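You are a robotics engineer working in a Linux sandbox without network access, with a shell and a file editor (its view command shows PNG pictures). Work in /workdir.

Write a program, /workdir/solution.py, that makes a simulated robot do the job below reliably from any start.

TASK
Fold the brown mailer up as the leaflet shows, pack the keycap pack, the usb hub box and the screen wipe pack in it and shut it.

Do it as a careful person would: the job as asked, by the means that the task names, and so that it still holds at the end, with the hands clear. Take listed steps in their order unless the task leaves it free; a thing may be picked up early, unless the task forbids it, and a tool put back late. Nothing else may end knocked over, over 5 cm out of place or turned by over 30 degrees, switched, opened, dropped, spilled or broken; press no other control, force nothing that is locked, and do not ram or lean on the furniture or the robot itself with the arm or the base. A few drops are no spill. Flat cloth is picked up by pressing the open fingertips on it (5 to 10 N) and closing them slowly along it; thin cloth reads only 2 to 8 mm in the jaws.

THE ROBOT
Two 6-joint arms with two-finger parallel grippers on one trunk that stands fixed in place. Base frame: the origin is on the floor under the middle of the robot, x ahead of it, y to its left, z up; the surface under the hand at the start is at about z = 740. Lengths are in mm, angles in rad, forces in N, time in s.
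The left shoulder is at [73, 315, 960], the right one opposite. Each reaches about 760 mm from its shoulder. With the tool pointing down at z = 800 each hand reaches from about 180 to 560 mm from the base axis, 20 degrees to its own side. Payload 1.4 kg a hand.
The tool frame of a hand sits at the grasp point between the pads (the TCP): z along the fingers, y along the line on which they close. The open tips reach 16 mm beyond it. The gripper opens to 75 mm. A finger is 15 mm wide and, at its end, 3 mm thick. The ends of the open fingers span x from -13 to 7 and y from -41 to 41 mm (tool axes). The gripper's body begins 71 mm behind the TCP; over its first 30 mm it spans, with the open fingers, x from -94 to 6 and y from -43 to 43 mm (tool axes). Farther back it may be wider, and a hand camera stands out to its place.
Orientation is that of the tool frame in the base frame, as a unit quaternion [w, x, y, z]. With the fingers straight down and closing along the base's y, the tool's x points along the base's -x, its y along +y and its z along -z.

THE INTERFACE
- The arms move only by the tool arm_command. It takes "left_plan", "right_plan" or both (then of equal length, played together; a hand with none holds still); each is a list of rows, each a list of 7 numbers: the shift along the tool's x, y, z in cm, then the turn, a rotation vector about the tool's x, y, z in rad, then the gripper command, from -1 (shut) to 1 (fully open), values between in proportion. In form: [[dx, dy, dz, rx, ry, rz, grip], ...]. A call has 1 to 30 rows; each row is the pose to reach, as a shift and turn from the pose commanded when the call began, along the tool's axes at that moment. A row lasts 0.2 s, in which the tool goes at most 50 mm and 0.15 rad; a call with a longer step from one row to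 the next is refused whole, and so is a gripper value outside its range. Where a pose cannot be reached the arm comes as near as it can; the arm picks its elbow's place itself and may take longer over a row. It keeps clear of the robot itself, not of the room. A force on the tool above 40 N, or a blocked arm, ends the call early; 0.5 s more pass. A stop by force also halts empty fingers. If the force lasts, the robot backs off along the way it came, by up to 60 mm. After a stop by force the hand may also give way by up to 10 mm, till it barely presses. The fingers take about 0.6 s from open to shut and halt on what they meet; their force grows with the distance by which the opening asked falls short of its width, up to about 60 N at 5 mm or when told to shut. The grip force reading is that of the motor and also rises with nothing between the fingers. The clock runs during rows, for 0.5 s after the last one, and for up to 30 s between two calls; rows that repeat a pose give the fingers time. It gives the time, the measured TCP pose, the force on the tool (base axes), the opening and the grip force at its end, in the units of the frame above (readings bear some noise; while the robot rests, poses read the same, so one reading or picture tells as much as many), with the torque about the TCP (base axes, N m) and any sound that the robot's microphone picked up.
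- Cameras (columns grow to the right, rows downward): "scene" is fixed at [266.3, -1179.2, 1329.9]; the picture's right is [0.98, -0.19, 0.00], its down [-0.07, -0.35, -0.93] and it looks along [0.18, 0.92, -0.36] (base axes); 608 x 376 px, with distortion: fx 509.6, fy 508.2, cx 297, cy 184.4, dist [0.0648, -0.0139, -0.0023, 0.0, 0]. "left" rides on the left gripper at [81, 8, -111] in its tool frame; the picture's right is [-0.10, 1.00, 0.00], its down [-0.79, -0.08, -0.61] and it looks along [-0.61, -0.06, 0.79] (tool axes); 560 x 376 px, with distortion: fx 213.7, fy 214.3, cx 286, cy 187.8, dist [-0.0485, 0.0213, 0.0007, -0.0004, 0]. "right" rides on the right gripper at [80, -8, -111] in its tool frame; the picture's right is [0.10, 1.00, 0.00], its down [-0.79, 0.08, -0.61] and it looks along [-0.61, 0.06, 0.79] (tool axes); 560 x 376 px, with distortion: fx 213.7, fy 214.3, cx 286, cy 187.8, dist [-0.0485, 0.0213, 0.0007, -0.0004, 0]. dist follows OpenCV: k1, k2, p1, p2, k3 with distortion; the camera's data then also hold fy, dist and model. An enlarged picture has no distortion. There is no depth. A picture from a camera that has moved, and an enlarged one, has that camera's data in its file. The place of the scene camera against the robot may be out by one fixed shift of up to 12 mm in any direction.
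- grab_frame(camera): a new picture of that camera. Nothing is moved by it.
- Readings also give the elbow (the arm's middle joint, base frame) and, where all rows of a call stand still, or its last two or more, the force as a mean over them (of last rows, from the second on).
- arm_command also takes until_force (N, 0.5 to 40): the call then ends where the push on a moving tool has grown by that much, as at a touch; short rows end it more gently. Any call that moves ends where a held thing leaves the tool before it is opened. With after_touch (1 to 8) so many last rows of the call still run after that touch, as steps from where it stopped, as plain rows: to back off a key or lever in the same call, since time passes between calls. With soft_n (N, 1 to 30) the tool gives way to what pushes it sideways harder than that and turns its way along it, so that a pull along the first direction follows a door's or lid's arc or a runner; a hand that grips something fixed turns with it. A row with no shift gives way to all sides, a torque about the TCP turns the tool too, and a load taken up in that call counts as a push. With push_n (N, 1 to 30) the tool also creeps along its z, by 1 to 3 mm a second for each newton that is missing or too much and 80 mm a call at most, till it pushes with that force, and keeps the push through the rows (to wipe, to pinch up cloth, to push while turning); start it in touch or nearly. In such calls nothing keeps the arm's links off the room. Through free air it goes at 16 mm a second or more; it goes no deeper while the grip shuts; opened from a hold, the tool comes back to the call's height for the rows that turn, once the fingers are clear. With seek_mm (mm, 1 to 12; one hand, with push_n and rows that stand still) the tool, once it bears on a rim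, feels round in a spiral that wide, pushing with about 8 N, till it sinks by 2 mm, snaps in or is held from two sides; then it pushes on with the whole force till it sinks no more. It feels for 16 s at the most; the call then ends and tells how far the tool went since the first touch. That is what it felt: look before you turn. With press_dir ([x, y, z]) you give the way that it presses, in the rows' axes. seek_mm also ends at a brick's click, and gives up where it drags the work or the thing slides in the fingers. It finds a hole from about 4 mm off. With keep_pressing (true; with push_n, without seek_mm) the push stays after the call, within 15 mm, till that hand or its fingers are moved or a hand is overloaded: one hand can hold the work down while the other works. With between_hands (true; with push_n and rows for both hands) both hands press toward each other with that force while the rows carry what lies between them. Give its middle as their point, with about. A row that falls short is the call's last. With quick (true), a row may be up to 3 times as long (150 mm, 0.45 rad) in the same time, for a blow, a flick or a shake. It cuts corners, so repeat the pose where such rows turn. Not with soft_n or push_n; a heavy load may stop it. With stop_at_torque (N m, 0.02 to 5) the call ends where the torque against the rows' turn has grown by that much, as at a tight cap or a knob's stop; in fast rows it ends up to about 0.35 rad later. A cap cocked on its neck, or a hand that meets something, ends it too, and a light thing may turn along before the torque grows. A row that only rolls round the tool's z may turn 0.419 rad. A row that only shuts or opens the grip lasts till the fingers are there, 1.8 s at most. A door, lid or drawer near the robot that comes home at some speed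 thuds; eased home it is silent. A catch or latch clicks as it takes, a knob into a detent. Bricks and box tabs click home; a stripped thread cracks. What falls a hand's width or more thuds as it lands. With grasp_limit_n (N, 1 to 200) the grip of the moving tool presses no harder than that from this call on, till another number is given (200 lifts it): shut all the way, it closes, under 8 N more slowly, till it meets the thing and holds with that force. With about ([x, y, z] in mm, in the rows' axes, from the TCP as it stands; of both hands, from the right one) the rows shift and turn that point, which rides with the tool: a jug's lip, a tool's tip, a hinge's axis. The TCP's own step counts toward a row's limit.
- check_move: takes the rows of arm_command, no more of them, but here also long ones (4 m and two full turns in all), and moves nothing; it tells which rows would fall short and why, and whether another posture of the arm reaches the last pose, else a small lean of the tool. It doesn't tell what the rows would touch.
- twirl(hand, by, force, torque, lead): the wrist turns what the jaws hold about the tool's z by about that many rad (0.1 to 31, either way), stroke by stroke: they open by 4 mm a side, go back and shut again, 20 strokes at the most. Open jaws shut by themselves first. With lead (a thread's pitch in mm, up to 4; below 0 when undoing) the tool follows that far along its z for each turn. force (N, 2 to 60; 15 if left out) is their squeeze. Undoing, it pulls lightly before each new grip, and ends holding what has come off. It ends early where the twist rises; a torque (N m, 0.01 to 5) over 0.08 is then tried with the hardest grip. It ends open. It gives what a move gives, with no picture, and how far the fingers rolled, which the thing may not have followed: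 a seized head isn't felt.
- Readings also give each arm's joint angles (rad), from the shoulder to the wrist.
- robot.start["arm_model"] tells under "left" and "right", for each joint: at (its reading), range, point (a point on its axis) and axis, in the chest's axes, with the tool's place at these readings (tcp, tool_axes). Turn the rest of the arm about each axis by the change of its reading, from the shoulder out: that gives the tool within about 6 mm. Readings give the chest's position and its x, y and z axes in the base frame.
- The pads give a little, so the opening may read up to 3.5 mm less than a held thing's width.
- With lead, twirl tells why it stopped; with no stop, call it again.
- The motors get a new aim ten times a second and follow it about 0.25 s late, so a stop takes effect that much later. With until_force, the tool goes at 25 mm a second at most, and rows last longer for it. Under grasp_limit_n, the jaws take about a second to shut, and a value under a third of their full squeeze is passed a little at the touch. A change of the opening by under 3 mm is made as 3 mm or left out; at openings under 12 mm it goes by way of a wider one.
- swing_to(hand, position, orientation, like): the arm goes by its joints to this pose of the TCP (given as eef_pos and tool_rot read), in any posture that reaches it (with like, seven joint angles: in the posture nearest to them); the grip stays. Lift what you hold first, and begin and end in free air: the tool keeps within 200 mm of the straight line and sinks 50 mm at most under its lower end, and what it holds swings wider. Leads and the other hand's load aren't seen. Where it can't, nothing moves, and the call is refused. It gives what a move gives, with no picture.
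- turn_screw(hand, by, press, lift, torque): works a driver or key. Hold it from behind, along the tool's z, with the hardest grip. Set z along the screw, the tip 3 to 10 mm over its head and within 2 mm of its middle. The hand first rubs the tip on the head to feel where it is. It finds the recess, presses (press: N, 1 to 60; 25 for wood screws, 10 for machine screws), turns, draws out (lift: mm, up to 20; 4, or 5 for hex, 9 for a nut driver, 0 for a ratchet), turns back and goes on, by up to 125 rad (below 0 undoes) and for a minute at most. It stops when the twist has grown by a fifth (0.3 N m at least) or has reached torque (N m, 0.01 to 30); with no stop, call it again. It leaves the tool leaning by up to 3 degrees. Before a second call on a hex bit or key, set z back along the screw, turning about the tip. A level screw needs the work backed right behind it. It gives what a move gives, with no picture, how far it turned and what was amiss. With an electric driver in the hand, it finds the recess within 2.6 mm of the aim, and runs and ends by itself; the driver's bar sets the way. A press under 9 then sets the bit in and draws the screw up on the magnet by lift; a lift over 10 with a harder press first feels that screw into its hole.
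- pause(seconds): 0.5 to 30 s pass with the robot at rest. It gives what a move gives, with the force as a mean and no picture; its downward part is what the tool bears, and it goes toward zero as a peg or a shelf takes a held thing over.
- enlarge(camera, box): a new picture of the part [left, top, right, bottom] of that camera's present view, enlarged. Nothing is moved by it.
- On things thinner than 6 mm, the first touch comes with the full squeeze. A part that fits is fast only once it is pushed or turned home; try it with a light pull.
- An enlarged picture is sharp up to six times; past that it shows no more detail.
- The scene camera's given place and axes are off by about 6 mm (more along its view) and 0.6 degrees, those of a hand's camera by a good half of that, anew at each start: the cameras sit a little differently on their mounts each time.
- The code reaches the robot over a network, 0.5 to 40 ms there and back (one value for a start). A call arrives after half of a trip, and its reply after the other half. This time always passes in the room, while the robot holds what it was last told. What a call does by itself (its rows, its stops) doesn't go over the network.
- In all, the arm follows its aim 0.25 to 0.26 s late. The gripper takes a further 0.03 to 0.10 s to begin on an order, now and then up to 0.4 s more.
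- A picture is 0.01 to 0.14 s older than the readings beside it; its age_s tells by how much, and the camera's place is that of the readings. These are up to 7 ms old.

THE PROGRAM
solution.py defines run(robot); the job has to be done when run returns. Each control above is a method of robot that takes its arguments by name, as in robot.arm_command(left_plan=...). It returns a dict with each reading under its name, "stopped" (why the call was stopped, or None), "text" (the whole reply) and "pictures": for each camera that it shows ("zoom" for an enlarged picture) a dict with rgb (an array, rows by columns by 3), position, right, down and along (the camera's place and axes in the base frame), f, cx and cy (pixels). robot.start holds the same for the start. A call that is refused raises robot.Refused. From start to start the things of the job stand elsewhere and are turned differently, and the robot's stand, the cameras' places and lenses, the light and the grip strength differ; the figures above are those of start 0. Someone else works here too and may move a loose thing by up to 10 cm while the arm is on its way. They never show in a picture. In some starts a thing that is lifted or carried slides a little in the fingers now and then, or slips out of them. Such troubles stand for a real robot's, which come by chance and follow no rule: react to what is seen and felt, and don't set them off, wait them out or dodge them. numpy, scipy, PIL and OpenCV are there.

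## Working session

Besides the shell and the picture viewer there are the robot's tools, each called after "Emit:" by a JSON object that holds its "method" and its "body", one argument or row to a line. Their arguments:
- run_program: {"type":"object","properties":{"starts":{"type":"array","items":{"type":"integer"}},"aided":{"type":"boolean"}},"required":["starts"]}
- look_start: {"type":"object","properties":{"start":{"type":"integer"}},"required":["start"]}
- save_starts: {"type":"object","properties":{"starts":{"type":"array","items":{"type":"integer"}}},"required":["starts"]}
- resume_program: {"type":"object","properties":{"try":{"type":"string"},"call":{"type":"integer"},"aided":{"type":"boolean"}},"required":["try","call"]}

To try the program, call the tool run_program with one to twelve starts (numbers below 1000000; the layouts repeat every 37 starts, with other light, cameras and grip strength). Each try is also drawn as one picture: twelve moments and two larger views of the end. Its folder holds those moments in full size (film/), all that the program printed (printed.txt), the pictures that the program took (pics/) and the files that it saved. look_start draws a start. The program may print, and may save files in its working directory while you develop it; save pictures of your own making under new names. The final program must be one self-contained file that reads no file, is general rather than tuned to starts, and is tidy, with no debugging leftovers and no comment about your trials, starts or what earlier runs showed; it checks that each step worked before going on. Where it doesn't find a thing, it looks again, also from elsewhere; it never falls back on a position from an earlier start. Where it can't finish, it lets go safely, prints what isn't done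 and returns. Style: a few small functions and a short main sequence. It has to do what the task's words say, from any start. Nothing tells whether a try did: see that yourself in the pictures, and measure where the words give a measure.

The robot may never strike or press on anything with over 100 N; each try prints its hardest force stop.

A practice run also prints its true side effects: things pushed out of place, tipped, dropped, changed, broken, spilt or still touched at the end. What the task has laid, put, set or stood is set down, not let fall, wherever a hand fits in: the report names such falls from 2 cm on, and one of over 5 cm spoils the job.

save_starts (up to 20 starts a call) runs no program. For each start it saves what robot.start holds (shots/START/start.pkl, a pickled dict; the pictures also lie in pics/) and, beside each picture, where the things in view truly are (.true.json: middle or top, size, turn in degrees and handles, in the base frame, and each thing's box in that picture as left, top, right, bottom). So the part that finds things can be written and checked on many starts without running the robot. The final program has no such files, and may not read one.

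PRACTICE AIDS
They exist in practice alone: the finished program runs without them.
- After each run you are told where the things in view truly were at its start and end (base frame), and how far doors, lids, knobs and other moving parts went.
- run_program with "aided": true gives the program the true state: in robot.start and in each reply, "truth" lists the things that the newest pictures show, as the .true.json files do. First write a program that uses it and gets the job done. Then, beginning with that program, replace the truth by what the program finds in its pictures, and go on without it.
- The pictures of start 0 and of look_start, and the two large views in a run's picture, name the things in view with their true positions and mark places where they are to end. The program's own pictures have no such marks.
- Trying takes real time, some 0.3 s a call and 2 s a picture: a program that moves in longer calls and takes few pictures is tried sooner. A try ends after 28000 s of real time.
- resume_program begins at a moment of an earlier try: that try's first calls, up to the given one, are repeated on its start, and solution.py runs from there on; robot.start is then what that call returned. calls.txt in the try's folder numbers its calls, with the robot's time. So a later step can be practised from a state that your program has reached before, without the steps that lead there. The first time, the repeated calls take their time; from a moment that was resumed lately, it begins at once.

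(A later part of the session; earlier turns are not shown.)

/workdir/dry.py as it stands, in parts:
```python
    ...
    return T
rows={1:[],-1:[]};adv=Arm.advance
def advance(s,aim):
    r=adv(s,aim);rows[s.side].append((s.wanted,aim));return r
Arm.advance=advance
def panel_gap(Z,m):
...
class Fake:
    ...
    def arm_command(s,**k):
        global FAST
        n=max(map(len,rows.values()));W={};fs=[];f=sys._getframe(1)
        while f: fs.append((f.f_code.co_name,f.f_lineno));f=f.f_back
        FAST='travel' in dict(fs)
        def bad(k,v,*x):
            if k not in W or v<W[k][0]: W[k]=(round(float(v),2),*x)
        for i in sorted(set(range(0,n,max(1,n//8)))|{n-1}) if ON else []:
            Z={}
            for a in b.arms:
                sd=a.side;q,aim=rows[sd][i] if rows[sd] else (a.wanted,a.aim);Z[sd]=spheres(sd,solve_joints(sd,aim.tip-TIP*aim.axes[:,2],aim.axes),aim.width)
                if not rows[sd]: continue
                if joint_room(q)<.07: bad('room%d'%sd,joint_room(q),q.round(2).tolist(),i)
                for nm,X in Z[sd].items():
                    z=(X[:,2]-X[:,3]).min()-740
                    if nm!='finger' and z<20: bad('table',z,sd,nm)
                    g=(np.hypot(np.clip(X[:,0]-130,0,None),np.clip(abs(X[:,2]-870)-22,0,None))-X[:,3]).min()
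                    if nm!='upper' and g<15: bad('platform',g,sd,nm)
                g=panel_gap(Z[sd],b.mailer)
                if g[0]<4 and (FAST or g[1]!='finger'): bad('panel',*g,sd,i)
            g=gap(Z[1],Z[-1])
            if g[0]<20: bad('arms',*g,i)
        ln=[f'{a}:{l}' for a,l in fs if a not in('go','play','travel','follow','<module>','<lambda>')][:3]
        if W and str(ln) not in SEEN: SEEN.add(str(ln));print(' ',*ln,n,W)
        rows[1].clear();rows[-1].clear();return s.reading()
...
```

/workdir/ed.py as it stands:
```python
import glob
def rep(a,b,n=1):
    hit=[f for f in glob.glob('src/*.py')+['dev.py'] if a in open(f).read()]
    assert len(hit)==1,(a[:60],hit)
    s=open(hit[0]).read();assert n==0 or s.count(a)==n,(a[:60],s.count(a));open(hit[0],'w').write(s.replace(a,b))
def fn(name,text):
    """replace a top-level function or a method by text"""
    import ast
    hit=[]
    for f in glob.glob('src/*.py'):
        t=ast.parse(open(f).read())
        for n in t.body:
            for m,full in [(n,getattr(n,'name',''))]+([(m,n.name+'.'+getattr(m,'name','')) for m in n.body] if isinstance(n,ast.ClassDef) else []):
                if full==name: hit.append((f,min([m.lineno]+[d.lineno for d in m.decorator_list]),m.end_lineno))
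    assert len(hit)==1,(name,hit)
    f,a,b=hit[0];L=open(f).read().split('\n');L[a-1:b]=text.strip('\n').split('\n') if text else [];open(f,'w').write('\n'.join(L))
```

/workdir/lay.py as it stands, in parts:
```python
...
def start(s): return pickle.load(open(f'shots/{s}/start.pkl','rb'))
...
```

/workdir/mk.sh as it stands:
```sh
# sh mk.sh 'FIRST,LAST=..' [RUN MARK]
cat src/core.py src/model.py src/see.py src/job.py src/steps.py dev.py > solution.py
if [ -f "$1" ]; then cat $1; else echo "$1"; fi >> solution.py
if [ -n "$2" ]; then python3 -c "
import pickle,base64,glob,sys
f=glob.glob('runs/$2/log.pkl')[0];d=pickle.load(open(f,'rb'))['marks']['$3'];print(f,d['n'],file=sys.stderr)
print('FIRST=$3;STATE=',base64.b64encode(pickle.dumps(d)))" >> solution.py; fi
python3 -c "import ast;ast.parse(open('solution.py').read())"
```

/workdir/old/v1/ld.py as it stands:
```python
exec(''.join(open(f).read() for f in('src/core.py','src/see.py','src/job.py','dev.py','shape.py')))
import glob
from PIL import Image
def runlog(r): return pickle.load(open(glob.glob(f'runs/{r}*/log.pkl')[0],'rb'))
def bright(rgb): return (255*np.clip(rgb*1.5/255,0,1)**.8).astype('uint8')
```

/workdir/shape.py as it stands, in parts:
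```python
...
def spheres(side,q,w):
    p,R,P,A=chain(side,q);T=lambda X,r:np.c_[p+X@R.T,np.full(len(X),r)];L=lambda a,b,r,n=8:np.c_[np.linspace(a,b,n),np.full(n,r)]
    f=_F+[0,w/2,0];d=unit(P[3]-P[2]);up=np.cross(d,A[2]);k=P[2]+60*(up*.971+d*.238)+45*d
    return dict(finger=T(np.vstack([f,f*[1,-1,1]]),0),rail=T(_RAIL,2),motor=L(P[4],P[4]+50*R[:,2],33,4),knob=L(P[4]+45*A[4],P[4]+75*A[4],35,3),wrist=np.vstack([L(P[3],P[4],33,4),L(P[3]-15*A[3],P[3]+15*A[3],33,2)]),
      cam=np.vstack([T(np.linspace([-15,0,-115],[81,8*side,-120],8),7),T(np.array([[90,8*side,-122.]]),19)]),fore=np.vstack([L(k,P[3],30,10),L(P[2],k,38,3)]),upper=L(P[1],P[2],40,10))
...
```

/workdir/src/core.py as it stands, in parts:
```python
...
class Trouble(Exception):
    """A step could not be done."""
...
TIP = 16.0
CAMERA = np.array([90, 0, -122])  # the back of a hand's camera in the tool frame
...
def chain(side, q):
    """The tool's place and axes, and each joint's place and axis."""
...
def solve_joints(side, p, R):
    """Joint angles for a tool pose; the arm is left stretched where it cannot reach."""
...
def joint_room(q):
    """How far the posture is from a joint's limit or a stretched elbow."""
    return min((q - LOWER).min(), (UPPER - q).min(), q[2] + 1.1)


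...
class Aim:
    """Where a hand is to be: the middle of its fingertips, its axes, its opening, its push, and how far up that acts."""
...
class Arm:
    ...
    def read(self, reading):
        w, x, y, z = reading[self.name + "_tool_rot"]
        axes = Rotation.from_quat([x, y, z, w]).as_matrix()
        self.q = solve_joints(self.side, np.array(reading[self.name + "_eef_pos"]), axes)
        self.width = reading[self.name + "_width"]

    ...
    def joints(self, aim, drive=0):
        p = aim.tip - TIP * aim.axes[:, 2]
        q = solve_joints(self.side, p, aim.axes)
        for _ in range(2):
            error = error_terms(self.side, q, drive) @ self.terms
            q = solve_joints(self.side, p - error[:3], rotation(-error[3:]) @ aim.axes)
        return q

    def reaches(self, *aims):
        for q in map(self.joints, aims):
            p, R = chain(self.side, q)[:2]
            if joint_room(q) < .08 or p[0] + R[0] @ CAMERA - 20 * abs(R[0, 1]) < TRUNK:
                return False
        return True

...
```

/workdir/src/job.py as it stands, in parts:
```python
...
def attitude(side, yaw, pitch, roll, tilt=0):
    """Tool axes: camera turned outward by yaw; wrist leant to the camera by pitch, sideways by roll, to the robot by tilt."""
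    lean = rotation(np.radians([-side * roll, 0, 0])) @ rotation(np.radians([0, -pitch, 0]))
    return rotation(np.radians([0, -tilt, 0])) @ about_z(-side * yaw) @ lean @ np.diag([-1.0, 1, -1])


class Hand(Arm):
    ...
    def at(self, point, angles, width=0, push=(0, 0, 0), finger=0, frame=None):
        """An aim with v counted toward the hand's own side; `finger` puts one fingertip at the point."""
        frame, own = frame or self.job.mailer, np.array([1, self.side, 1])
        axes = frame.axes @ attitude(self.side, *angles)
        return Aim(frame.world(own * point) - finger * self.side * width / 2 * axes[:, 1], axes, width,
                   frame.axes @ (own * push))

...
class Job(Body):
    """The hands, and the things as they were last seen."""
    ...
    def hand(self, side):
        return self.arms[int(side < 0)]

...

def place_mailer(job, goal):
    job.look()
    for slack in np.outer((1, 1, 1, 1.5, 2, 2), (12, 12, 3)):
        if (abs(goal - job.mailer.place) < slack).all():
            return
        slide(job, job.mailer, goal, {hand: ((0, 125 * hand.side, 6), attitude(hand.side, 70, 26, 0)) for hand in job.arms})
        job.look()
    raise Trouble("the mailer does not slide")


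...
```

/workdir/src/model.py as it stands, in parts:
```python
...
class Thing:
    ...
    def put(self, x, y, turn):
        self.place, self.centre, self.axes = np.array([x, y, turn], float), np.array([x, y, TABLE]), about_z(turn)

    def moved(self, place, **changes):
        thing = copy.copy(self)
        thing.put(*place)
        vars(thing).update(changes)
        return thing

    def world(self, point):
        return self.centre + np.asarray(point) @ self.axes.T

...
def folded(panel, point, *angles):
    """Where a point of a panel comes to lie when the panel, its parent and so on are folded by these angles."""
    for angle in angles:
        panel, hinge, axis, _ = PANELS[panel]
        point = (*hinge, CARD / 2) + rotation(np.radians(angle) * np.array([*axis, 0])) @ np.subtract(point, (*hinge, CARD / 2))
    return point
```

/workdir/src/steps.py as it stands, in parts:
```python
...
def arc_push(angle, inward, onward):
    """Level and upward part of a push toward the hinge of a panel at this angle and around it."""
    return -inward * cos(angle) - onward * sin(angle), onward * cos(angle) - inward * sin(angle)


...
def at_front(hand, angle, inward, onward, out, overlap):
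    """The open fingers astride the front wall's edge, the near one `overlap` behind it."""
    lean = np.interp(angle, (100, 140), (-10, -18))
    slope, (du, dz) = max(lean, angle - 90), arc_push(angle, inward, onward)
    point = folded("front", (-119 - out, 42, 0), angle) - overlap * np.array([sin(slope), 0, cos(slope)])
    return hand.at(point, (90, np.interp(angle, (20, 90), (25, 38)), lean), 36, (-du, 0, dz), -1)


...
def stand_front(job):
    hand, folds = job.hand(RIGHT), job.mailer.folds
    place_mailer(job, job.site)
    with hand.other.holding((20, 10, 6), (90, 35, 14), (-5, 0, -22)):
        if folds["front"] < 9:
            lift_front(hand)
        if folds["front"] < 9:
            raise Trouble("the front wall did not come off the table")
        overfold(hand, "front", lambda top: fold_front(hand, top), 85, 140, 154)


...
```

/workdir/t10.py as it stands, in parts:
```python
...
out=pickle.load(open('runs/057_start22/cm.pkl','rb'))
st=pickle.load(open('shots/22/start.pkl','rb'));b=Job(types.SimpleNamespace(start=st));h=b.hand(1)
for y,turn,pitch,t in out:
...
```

```bash
cd /workdir && cat > t12.py <<'EOF'
import sys,itertools;sys.argv=['','[]',0,0]
exec(open('dry.py').read())
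st=pickle.load(open('shots/22/start.pkl','rb'));b=Job(types.SimpleNamespace(start=st));FAST=False;h=b.hand(1);w=b.hand(-1)
Z=lambda h,A:spheres(h.side,solve_joints(h.side,A.tip-TIP*A.axes[:,2],A.axes),A.width)
def C(h,A): h.wanted=h.joints(A);h.drive=np.zeros(6);return spheres(h.side,adv(h,A)[0],A.width)
b.mailer.put(362,0,0)
def lift(a,pitch=26,v=46):
    du,dz=arc_push(a,8.5,3*min(1,a/12));return w.at(folded("front",(-119,v,0),a)+(0,0,3),(90,pitch,min(a,28)-5),62,(-du,0,dz),-1)
W=[lift(0),lift(18,29),lift(36,36),at_front(w,100,0,3.5,0,12),at_front(w,140,0,5.6,0,12),at_front(w,152,0,7,0,12)]
ZW=[Z(w,a) for a in W];CW=[C(w,a) for a in W]
for P,att in itertools.product(((20,10,6),(25,25,6),(35,20,6),(25,40,6)),((90,35,14),(90,28,14),(90,28,24),(75,30,22))):
    A=h.at(P,att,0,(-5,0,-22));z,c=Z(h,A),C(h,A);b.mailer.folds.update(back=45,front=150)
    print(P,att,[round(gap(z,x)[0]) for x in ZW],[round(gap(c,x)[0]) for x in CW],panel_gap(z,b.mailer),round(joint_room(h.joints(A)),2))
EOF
python3 t12.py
```

```text
(20, 10, 6) (90, 35, 14) [50, 12, 6, 23, 7, 3] [27, 21, 33, 37, 46, 43] (15, 'finger', 'front') 0.88
(20, 10, 6) (90, 28, 14) [49, 12, -1, 19, 2, 0] [12, 10, 18, 21, 31, 29] (17, 'finger', 'front') 0.86
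(20, 10, 6) (90, 28, 24) [67, 29, 6, 40, 22, 17] [1, 3, 12, 21, 26, 31] (22, 'finger', 'front') 0.58
(20, 10, 6) (75, 30, 22) [60, 29, 12, 44, 26, 21] [16, 22, 33, 30, 37, 42] (15, 'finger', 'front') 0.89
(25, 25, 6) (90, 35, 14) [57, 21, 19, 34, 19, 14] [38, 35, 46, 49, 58, 55] (20, 'finger', 'front') 0.87
(25, 25, 6) (90, 28, 14) [55, 17, 6, 27, 11, 4] [23, 23, 32, 34, 43, 41] (22, 'finger', 'front') 0.85
(25, 25, 6) (90, 28, 24) [74, 38, 16, 48, 31, 26] [15, 14, 25, 32, 41, 44] (3, 'knob', 'tuck') 0.56
(25, 25, 6) (75, 30, 22) [71, 40, 24, 54, 37, 32] [27, 31, 43, 44, 51, 55] (20, 'finger', 'front') 0.89
(35, 20, 6) (90, 35, 14) [66, 28, 17, 40, 24, 19] [32, 34, 44, 44, 53, 53] (30, 'finger', 'front') 0.87
(35, 20, 6) (90, 28, 14) [64, 27, 3, 35, 18, 14] [18, 18, 28, 29, 38, 41] (32, 'finger', 'front') 0.81
(35, 20, 6) (90, 28, 24) [83, 39, 23, 56, 39, 32] [13, 9, 19, 28, 35, 38] (-4, 'knob', 'tuck') 0.51
(35, 20, 6) (75, 30, 22) [78, 44, 30, 62, 44, 39] [23, 23, 35, 41, 48, 51] (30, 'finger', 'front') 0.89
(25, 40, 6) (90, 35, 14) [60, 30, 32, 44, 32, 27] [48, 48, 60, 63, 69, 66] (20, 'finger', 'front') 0.87
(25, 40, 6) (90, 28, 14) [56, 20, 17, 35, 20, 16] [35, 35, 45, 48, 56, 53] (22, 'finger', 'front') 0.85
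(25, 40, 6) (90, 28, 24) [77, 40, 25, 53, 37, 31] [28, 28, 39, 45, 55, 55] (1, 'knob', 'tuck') 0.56
(25, 40, 6) (75, 30, 22) [78, 47, 34, 60, 44, 39] [39, 43, 56, 56, 64, 66] (20, 'finger', 'front') 0.88
```

```bash
cd /workdir && python3 - <<'EOF'
from ed import *
rep('(20, 10, 6), (90, 35, 14), (-5, 0, -22)','(22, 25, 6), (75, 30, 22), (-5, 0, -22)')
rep("{hand: ((0, 125 * hand.side, 6), attitude(hand.side, 70, 26, 0)) for hand in job.arms}","{hand: press_on_blank(hand, goal) for hand in job.arms}")
rep("def place_mailer(",'''def press_on_blank(hand, goal):
    """A point on the hand's side of the blank, and tool axes, that the hand reaches all the way to the goal."""
    mailer = hand.job.mailer
    for u, v, yaw, tilt in ((-20, 125, 80, 0), (-20, 125, 50, 10), (-40, 90, 50, 10), (30, 110, 85, 0), (40, 90, 90, -10),
                            (90, 110, 85, 0)):
        point, axes = (u, v * hand.side, 6), attitude(hand.side, yaw, 26, 0, tilt)
        if hand.reaches(*[Aim(mailer.moved(place).world(point) + (dx, 0, 30), axes)
                          for place in (mailer.place, goal) for dx in (-20, 20)]):
            return point, axes
    raise Trouble("the mailer is out of reach")


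def place_mailer(''')
s=open('dry.py').read()
s=s.replace("rows[s.side].append((s.wanted,aim));return r","rows[s.side].append((s.wanted,aim));p,R=chain(s.side,r[0])[:2];TR.append(p[0]+R[0]@CAMERA-20*abs(R[0,1])-168 if (p+R@CAMERA)[2]<915 else 99);return r").replace("rows={1:[],-1:[]};","TR=[];rows={1:[],-1:[]};")
s=s.replace("        ln=[","        if ON and TR and min(TR)<6: bad('trunk',min(TR))\n        TR.clear()\n        ln=[")
s=s.replace("                g=panel_gap(","                if len(sys.argv)>4: continue\n                g=panel_gap(")
open('dry.py','w').write(s)
EOF
(python3 dry.py 'range(0,37,2)' 4 4 q > /tmp/d1.txt 2>&1 & python3 dry.py 'range(1,37,2)' 4 4 q > /tmp/d2.txt 2>&1; wait); cat /tmp/d1.txt /tmp/d2.txt | grep -B1 "^ " | grep -v "^--" | cut -c1-160 | head -50
```

```text
(no output)
```

```bash
cd /workdir && sh mk.sh "LAST=99"; cat > s.sh <<'EOF'
# sh s.sh RUN : step summary
for d in runs/$1_*; do echo "# $d: $(grep -E '^== [0-9]' $d/out.txt | tail -1 | cut -c4-)"; awk '/^== [0-9]/{s=$2} /^(== [A-Z]|!)/{print "  " s, $0}' $d/out.txt | sed "s/Trouble//; s/'run:[0-9]*', 'attempt:[0-9]*', //; s/approached as far as the arm can//; s/== //; s/'//g" | cut -c1-170 | uniq -c | cut -c6-; done
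EOF
```

```text
(no output)
```

Emit:
{"method": "run_program", "body": {
  "starts": [0,22,14,3],
  "aided": true
}}

```text
start 0: the program ran to its end; ended at 447 s after 259 calls; force stops 0; side effects: none; picture: runs/065_start0/film.png
truly, at the start (base frame, mm): brown mailer middle [417.0, 91.0, 741.0], turned -55.0 degrees; keycap pack middle [545.0, 467.0, 749.0], turned 97.0 degrees; brown mailer inside top [420.0, 93.0, 743.0], turned -55.0 degrees; usb hub box middle [441.0, 410.0, 749.0], turned 167.0 degrees; screen wipe pack middle [451.0, -262.0, 748.0], turned -85.0 degrees; brown mailer front wall middle [345.0, 40.0, 741.0], turned to 0.0 degrees (shut 90.0, open 0.0); brown mailer right front ear middle [412.0, -53.0, 741.0], turned to -0.0 degrees (shut 90.0, open 0.0); brown mailer left front ear middle [279.0, 135.0, 741.0], turned to -0.0 degrees (shut 90.0, open 0.0); brown mailer right outer wall middle [489.0, -11.0, 741.0], turned to -0.0 degrees (shut 90.0, open 0.0); brown mailer left outer wall middle [344.0, 193.0, 741.0], turned to -0.0 degrees (shut 90.0, open 0.0); brown mailer right wall top middle [509.0, -40.0, 741.0], turned to 0.0 degrees (shut 90.0, open 0.0); brown mailer left wall top middle [324.0, 221.0, 741.0], turned to 0.0 degrees (shut 90.0, open 0.0); brown mailer right inner wall middle [529.0, -68.0, 741.0], turned to 0.0 degrees (shut 90.0, open 0.0); brown mailer back wall middle [489.0, 142.0, 741.0], turned to -0.0 degrees (shut 90.0, open 0.0); brown mailer left inner wall middle [304.0, 249.0, 741.0], turned to 0.0 degrees (shut 90.0, open 0.0); brown mailer right back ear middle [554.0, 47.0, 741.0], turned to 0.0 degrees (shut 90.0, open 0.0)
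truly, at the end (base frame, mm): brown mailer middle [384.0, 0.0, 741.0], turned -85.0 degrees; keycap pack middle [545.0, 467.0, 749.0], turned 97.0 degrees; brown mailer inside top [387.0, 0.0, 743.0], turned -85.0 degrees; usb hub box middle [441.0, 410.0, 749.0], turned 167.0 degrees; screen wipe pack middle [468.0, -297.0, 748.0], turned 10.0 degrees; brown mailer left lid wing middle [531.0, 119.0, 803.0], turned to 1.2 degrees (shut 90.0, open 0.0); brown mailer left back ear middle [455.0, 122.0, 757.0], turned to 0.0 degrees (shut 90.0, open 0.0); brown mailer lid middle [541.0, 14.0, 802.0], turned to -0.5 degrees (shut 90.0, open 0.0); brown mailer back wall middle [467.0, 7.0, 758.0], turned to 31.1 degrees (shut 90.0, open 0.0); brown mailer left outer wall middle [373.0, 125.0, 742.0], turned to 0.1 degrees (shut 90.0, open 0.0); brown mailer left wall top middle [369.0, 159.0, 742.0], turned to 0.1 degrees (shut 90.0, open 0.0); brown mailer right wall top middle [398.0, -159.0, 742.0], turned to 0.1 degrees (shut 90.0, open 0.0); brown mailer right inner wall middle [401.0, -193.0, 742.0], turned to -0.0 degrees (shut 90.0, open 0.0); brown mailer right outer wall middle [394.0, -124.0, 742.0], turned to 0.1 degrees (shut 90.0, open 0.0); brown mailer right front ear middle [307.0, -122.0, 742.0], turned to 0.0 degrees (shut 90.0, open 0.0); brown mailer tuck flap middle [612.0, 20.0, 844.0], turned to -0.0 degrees (shut 90.0, open 0.0)
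truly, parts that move: brown mailer front wall turns from 90 (shut) to 0 (open) degrees: 0 at the start, 0 to 0.8 on the way, 0.8 at the end; brown mailer right front ear turns from 90 (shut) to 0 (open) degrees: -0 at the start, -0 to -0 on the way, 0 at the end; brown mailer left front ear turns from 90 (shut) to 0 (open) degrees: -0 at the start, -0 to -0 on the way, 0 at the end; brown mailer right outer wall turns from 90 (shut) to 0 (open) degrees: -0 at the start, -0 to 0.1 on the way, 0.1 at the end; brown mailer left outer wall turns from 90 (shut) to 0 (open) degrees: -0 at the start, -0 to 0.1 on the way, 0.1 at the end; brown mailer right wall top turns from 90 (shut) to 0 (open) degrees: 0 at the start, 0 to 0.1 on the way, 0.1 at the end; brown mailer left wall top turns from 90 (shut) to 0 (open) degrees: 0 at the start, 0 to 0.1 on the way, 0.1 at the end; brown mailer right inner wall turns from 90 (shut) to 0 (open) degrees: 0 at the start, 0 to 0 on the way, -0 at the end

start 22: the program ran to its end; ended at 586 s after 293 calls; force stops 0; side effects: none; picture: runs/065_start22/film.png
truly, at the start (base frame, mm): brown mailer middle [364.0, -45.0, 741.0], turned -126.0 degrees; keycap pack middle [312.0, 177.0, 749.0], turned 174.0 degrees; brown mailer inside top [367.0, -47.0, 743.0], turned -126.0 degrees; usb hub box middle [451.0, 283.0, 749.0], turned -73.0 degrees; screen wipe pack middle [393.0, -349.0, 748.0], turned -38.0 degrees; brown mailer right outer wall middle [290.0, -146.0, 741.0], turned to -0.0 degrees (shut 90.0, open 0.0); brown mailer left front ear middle [362.0, 99.0, 741.0], turned to -0.0 degrees (shut 90.0, open 0.0); brown mailer right wall top middle [269.0, -174.0, 741.0], turned to 0.0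 degrees (shut 90.0, open 0.0); brown mailer right front ear middle [226.0, -86.0, 741.0], turned to -0.0 degrees (shut 90.0, open 0.0); brown mailer right back ear middle [366.0, -189.0, 741.0], turned to 0.0 degrees (shut 90.0, open 0.0); brown mailer front wall middle [293.0, 7.0, 741.0], turned to 0.0 degrees (shut 90.0, open 0.0); brown mailer right inner wall middle [249.0, -201.0, 741.0], turned to 0.0 degrees (shut 90.0, open 0.0); brown mailer back wall middle [435.0, -97.0, 741.0], turned to -0.0 degrees (shut 90.0, open 0.0); brown mailer left wall top middle [458.0, 84.0, 741.0], turned to 0.0 degrees (shut 90.0, open 0.0); brown mailer left inner wall middle [479.0, 112.0, 741.0], turned to 0.0 degrees (shut 90.0, open 0.0); brown mailer left outer wall middle [438.0, 56.0, 741.0], turned to -0.0 degrees (shut 90.0, open 0.0)
truly, at the end (base frame, mm): brown mailer middle [355.0, -13.0, 742.0], turned -91.0 degrees; keycap pack middle [291.0, 307.0, 749.0], turned 124.0 degrees; brown mailer inside top [359.0, -13.0, 743.0], turned -91.0 degrees; usb hub box middle [456.0, 306.0, 749.0], turned -8.0 degrees; screen wipe pack middle [386.0, -376.0, 748.0], turned -2.0 degrees; brown mailer left lid wing middle [438.0, 90.0, 857.0], turned to -12.4 degrees (shut 90.0, open 0.0); brown mailer right lid wing middle [429.0, -120.0, 859.0], turned to -0.0 degrees (shut 90.0, open 0.0); brown mailer left front ear middle [283.0, 100.0, 769.0], turned to -31.0 degrees (shut 90.0, open 0.0); brown mailer right front ear middle [276.0, -121.0, 769.0], turned to -38.2 degrees (shut 90.0, open 0.0); brown mailer tuck flap middle [444.0, -14.0, 940.0], turned to -0.1 degrees (shut 90.0, open 0.0); brown mailer left back ear middle [420.0, 101.0, 771.0], turned to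 -1.3 degrees (shut 90.0, open 0.0); brown mailer right back ear middle [415.0, -129.0, 772.0], turned to -1.3 degrees (shut 90.0, open 0.0); brown mailer lid middle [431.0, -14.0, 858.0], turned to 1.3 degrees (shut 90.0, open 0.0); brown mailer left wall top middle [358.0, 147.0, 742.0], turned to 0.2 degrees (shut 90.0, open 0.0); brown mailer right wall top middle [352.0, -173.0, 742.0], turned to 0.2 degrees (shut 90.0, open 0.0); brown mailer left inner wall middle [359.0, 181.0, 742.0], turned to 0.0 degrees (shut 90.0, open 0.0)
truly, parts that move: brown mailer right outer wall turns from 90 (shut) to 0 (open) degrees: -0 at the start, -2.2 to -0 on the way, -0.6 at the end; brown mailer left front ear turns from 90 (shut) to 0 (open) degrees: -0 at the start, -69.3 to -0 on the way, -31 at the end; brown mailer right wall top turns from 90 (shut) to 0 (open) degrees: 0 at the start, -0.3 to 0.6 on the way, 0.2 at the end; brown mailer right front ear turns from 90 (shut) to 0 (open) degrees: -0 at the start, -69.3 to -0 on the way, -38.2 at the end; brown mailer right back ear turns from 90 (shut) to 0 (open) degrees: 0 at the start, -5.7 to 0 on the way, -1.3 at the end; brown mailer front wall turns from 90 (shut) to 0 (open) degrees: 0 at the start, 0 to 158.2 on the way, 79.2 at the end; brown mailer right inner wall turns from 90 (shut) to 0 (open) degrees: 0 at the start, 0 to 1.2 on the way, 0.3 at the end; brown mailer back wall turns from 90 (shut) to 0 (open) degrees: -0 at the start, -0 to 80.2 on the way, 80.2 at the end

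start 14: the program ran to its end; ended at 588 s after 291 calls; force stops 0; side effects: none; picture: runs/065_start14/film.png
truly, at the start (base frame, mm): brown mailer middle [391.0, -1.0, 741.0], turned -85.0 degrees; keycap pack middle [450.0, 319.0, 749.0], turned -15.0 degrees; brown mailer inside top [395.0, -1.0, 743.0], turned -85.0 degrees; usb hub box middle [552.0, 203.0, 749.0], turned -135.0 degrees; screen wipe pack middle [459.0, -332.0, 748.0], turned -82.0 degrees; brown mailer right front ear middle [314.0, -123.0, 741.0], turned to -0.0 degrees (shut 90.0, open 0.0); brown mailer right outer wall middle [402.0, -126.0, 741.0], turned to -0.0 degrees (shut 90.0, open 0.0); brown mailer front wall middle [304.0, -9.0, 741.0], turned to -0.0 degrees (shut 90.0, open 0.0); brown mailer right wall top middle [404.0, -161.0, 741.0], turned to 0.0 degrees (shut 90.0, open 0.0); brown mailer right inner wall middle [407.0, -195.0, 741.0], turned to 0.0 degrees (shut 90.0, open 0.0); brown mailer right back ear middle [487.0, -109.0, 741.0], turned to 0.0 degrees (shut 90.0, open 0.0); brown mailer back wall middle [479.0, 6.0, 741.0], turned to -0.0 degrees (shut 90.0, open 0.0); brown mailer left front ear middle [295.0, 106.0, 741.0], turned to -0.0 degrees (shut 90.0, open 0.0); brown mailer left outer wall middle [381.0, 123.0, 741.0], turned to -0.0 degrees (shut 90.0, open 0.0); brown mailer right lid wing middle [574.0, -92.0, 741.0], turned to 0.0 degrees (shut 90.0, open 0.0); brown mailer left wall top middle [378.0, 158.0, 741.0], turned to 0.0 degrees (shut 90.0, open 0.0)
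truly, at the end (base frame, mm): brown mailer middle [357.0, 6.0, 742.0], turned -86.0 degrees; keycap pack middle [450.0, 319.0, 749.0], turned -15.0 degrees; brown mailer inside top [361.0, 6.0, 743.0], turned -86.0 degrees; usb hub box middle [542.0, 428.0, 749.0], turned -175.0 degrees; screen wipe pack middle [459.0, -332.0, 748.0], turned -82.0 degrees; brown mailer right lid wing middle [428.0, -94.0, 860.0], turned to -0.0 degrees (shut 90.0, open 0.0); brown mailer left lid wing middle [415.0, 116.0, 859.0], turned to -5.8 degrees (shut 90.0, open 0.0); brown mailer tuck flap middle [424.0, 11.0, 942.0], turned to -0.1 degrees (shut 90.0, open 0.0); brown mailer right front ear middle [288.0, -111.0, 767.0], turned to -32.5 degrees (shut 90.0, open 0.0); brown mailer left front ear middle [272.0, 111.0, 767.0], turned to -32.5 degrees (shut 90.0, open 0.0); brown mailer lid middle [420.0, 11.0, 859.0], turned to 1.4 degrees (shut 90.0, open 0.0); brown mailer right back ear middle [428.0, -104.0, 772.0], turned to -9.4 degrees (shut 90.0, open 0.0); brown mailer left back ear middle [411.0, 125.0, 771.0], turned to -9.4 degrees (shut 90.0, open 0.0); brown mailer left wall top middle [345.0, 165.0, 742.0], turned to 0.0 degrees (shut 90.0, open 0.0); brown mailer right wall top middle [369.0, -154.0, 742.0], turned to 0.1 degrees (shut 90.0, open 0.0); brown mailer left inner wall middle [343.0, 199.0, 743.0], turned to -0.0 degrees (shut 90.0, open 0.0)
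truly, parts that move: brown mailer right front ear turns from 90 (shut) to 0 (open) degrees: -0 at the start, -58.4 to -0 on the way, -32.5 at the end; brown mailer right outer wall turns from 90 (shut) to 0 (open) degrees: -0 at the start, -3.9 to 0.1 on the way, -0.3 at the end; brown mailer front wall turns from 90 (shut) to 0 (open) degrees: -0 at the start, -0.1 to 154.8 on the way, 74.4 at the end; brown mailer right wall top turns from 90 (shut) to 0 (open) degrees: 0 at the start, -0.3 to 1 on the way, 0.1 at the end; brown mailer right inner wall turns from 90 (shut) to 0 (open) degrees: 0 at the start, 0 to 1.9 on the way, 0.4 at the end; brown mailer right back ear turns from 90 (shut) to 0 (open) degrees: 0 at the start, -21.9 to 0 on the way, -9.4 at the end; brown mailer back wall turns from 90 (shut) to 0 (open) degrees: -0 at the start, -0 to 86 on the way, 86 at the end; brown mailer left front ear turns from 90 (shut) to 0 (open) degrees: -0 at the start, -58.4 to -0 on the way, -32.5 at the end

start 3: the program ran to its end; ended at 739 s after 373 calls; force stops 0; side effects: none; picture: runs/065_start3/film.png
truly, at the start (base frame, mm): brown mailer middle [285.0, -14.0, 741.0], turned -98.0 degrees; keycap pack middle [581.0, 126.0, 749.0], turned 141.0 degrees; brown mailer inside top [289.0, -15.0, 743.0], turned -98.0 degrees; usb hub box middle [545.0, 299.0, 749.0], turned -90.0 degrees; screen wipe pack middle [439.0, -396.0, 748.0], turned -138.0 degrees; brown mailer left inner wall middle [311.0, 178.0, 741.0], turned to 0.0 degrees (shut 90.0, open 0.0); brown mailer left wall top middle [306.0, 144.0, 741.0], turned to 0.0 degrees (shut 90.0, open 0.0); brown mailer left outer wall middle [302.0, 109.0, 741.0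], turned to -0.0 degrees (shut 90.0, open 0.0); brown mailer left back ear middle [386.0, 88.0, 741.0], turned to 0.0 degrees (shut 90.0, open 0.0); brown mailer right outer wall middle [268.0, -138.0, 741.0], turned to -0.0 degrees (shut 90.0, open 0.0); brown mailer right wall top middle [264.0, -173.0, 741.0], turned to 0.0 degrees (shut 90.0, open 0.0); brown mailer right inner wall middle [259.0, -207.0, 741.0], turned to 0.0 degrees (shut 90.0, open 0.0); brown mailer right back ear middle [355.0, -140.0, 741.0], turned to 0.0 degrees (shut 90.0, open 0.0); brown mailer left front ear middle [214.0, 111.0, 741.0], turned to -0.0 degrees (shut 90.0, open 0.0); brown mailer left lid wing middle [472.0, 66.0, 741.0], turned to 0.0 degrees (shut 90.0, open 0.0); brown mailer right front ear middle [184.0, -117.0, 741.0], turned to -0.0 degrees (shut 90.0, open 0.0)
truly, at the end (base frame, mm): brown mailer middle [288.0, -34.0, 743.0], turned -98.0 degrees; keycap pack middle [405.0, 358.0, 749.0], turned 178.0 degrees; brown mailer inside top [292.0, -35.0, 745.0], turned -98.0 degrees; screen wipe pack middle [439.0, -396.0, 748.0], turned -138.0 degrees; brown mailer right lid wing middle [364.0, -151.0, 855.0], turned to 0.0 degrees (shut 90.0, open 0.0); brown mailer left lid wing middle [391.0, 58.0, 855.0], turned to 1.0 degrees (shut 90.0, open 0.0); brown mailer right back ear middle [337.0, -157.0, 770.0], turned to -1.1 degrees (shut 90.0, open 0.0); brown mailer right inner wall middle [262.0, -226.0, 745.0], turned to 0.4 degrees (shut 90.0, open 0.0); brown mailer right wall top middle [266.0, -192.0, 744.0], turned to 0.3 degrees (shut 90.0, open 0.0); brown mailer right outer wall middle [271.0, -158.0, 744.0], turned to 0.4 degrees (shut 90.0,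 open 0.0); brown mailer right front ear middle [192.0, -137.0, 763.0], turned to -11.6 degrees (shut 90.0, open 0.0); brown mailer left front ear middle [222.0, 90.0, 763.0], turned to -11.7 degrees (shut 90.0, open 0.0); brown mailer lid middle [378.0, -46.0, 854.0], turned to 0.4 degrees (shut 90.0, open 0.0); brown mailer tuck flap middle [401.0, -49.0, 934.0], turned to -0.0 degrees (shut 90.0, open 0.0); brown mailer left back ear middle [368.0, 71.0, 770.0], turned to -1.1 degrees (shut 90.0, open 0.0); brown mailer left wall top middle [309.0, 124.0, 744.0], turned to 0.1 degrees (shut 90.0, open 0.0)
truly, parts that move: brown mailer left inner wall turns from 90 (shut) to 0 (open) degrees: 0 at the start, 0 to 0 on the way, -0 at the end; brown mailer left wall top turns from 90 (shut) to 0 (open) degrees: 0 at the start, 0 to 0.1 on the way, 0.1 at the end; brown mailer left outer wall turns from 90 (shut) to 0 (open) degrees: -0 at the start, -0 to 0.1 on the way, 0 at the end; brown mailer left back ear turns from 90 (shut) to 0 (open) degrees: 0 at the start, -6.7 to 0 on the way, -1.1 at the end; brown mailer right outer wall turns from 90 (shut) to 0 (open) degrees: -0 at the start, -1 to 0.5 on the way, 0.4 at the end; brown mailer right wall top turns from 90 (shut) to 0 (open) degrees: 0 at the start, -0.3 to 2.1 on the way, 0.3 at the end; brown mailer right inner wall turns from 90 (shut) to 0 (open) degrees: 0 at the start, 0 to 2.3 on the way, 0.4 at the end; brown mailer right back ear turns from 90 (shut) to 0 (open) degrees: 0 at the start, -6.7 to 0 on the way, -1.1 at the end
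```

```bash
cd /workdir; sh s.sh 065
```

```text
# runs/065_start0: 5 stand the front wall up call 99 t=178
 4   5 RETRY (the front wall did not come off the table) [stand_front:980]
 1   5 FAIL (the front wall did not come off the table) [stand_front:980]
# runs/065_start14: 6 stand the back wall up call 229 t=449
 2   5 RETRY (the front wall did not come off the table) [stand_front:980]
 1   6 RETRY (the mailer does not look as expected) [stand_back:940, overfold:859, look:593, look:674]
 3   6 RETRY (the mailer does not look as expected) [look:674]
 1   6 FAIL (the mailer does not look as expected) [look:674]
# runs/065_start22: 6 stand the back wall up call 240 t=478
 1   5 RETRY (the front wall did not come off the table) [stand_front:980]
 1   6 RETRY (the mailer does not look as expected) [stand_back:940, overfold:859, look:593, look:674]
 3   6 RETRY (the mailer does not look as expected) [look:674]
 1   6 FAIL (the mailer does not look as expected) [look:674]
# runs/065_start3: 7 fold the ears in call 319 t=664
 3   5 RETRY (the front wall did not come off the table) [stand_front:980]
 1   6 RETRY (the back crease stays at 62 degrees) [stand_back:940, overfold:864]
 2   7 RETRY (the mailer moved) [fold_ears:1002, __enter__:141, holding:624]
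 1   7 ! 355 right hand out of reach, : row 6 (row 6: the arm would meet the robots body; short by 47.0 mm and 0.157 rad)
 1   7 RETRY (a move fell short) [fold_ears:1002, __enter__:141, holding:621]
 1   7 ! 368 right hand out of reach, : row 5 (row 5: the arm would meet the robots body; short by 11.0 mm and 0.035 rad)
 1   7 RETRY (a move fell short) [fold_ears:1002, __enter__:141, holding:621]
 1   7 FAIL (a move fell short) [fold_ears:1002, __enter__:141, holding:621, go:584, fine:1308, go:250, play:283]
```

```bash
cd /workdir && ls && wc -l src/* && cat mk.sh && cat s.sh
```

```text
c1.py
c2.py
c3.py
c4.py
c5.py
ctl0.py
dev.py
dry.py
ds.py
ed.py
fisher.py
go.sh
lay.py
ld.py
lib0.py
mk.sh
mont.py
o.py
o.sh
old
opt.py
p1.py
p2.py
pics
runs
s.sh
shape.py
shots
solution.py
src
start0
summ.py
t1.py
t10.py
t11.py
t12.py
t2.py
t3.py
t4.py
t5.py
t6.py
t7.py
t8.py
t9.py
v
vis0.py
x.py
x0.py
x1.py
x2.py
x3.py
x4.py
x5.py
x6.py
x7.py
x8.py
xa.py
  285 src/core.py
  292 src/job.py
   99 src/model.py
  159 src/see.py
  377 src/steps.py
 1212 total
# sh mk.sh 'FIRST,LAST=..' [RUN MARK]
cat src/core.py src/model.py src/see.py src/job.py src/steps.py dev.py > solution.py
if [ -f "$1" ]; then cat $1; else echo "$1"; fi >> solution.py
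if [ -n "$2" ]; then python3 -c "
import pickle,base64,glob,sys
f=glob.glob('runs/$2/log.pkl')[0];d=pickle.load(open(f,'rb'))['marks']['$3'];print(f,d['n'],file=sys.stderr)
print('FIRST=$3;STATE=',base64.b64encode(pickle.dumps(d)))" >> solution.py; fi
python3 -c "import ast;ast.parse(open('solution.py').read())"
# sh s.sh RUN : step summary
for d in runs/$1_*; do echo "# $d: $(grep -E '^== [0-9]' $d/out.txt | tail -1 | cut -c4-)"; awk '/^== [0-9]/{s=$2} /^(== [A-Z]|!)/{print "  " s, $0}' $d/out.txt | sed "s/Trouble//; s/'run:[0-9]*', 'attempt:[0-9]*', //; s/approached as far as the arm can//; s/== //; s/'//g" | cut -c1-170 | uniq -c | cut -c6-; done
```

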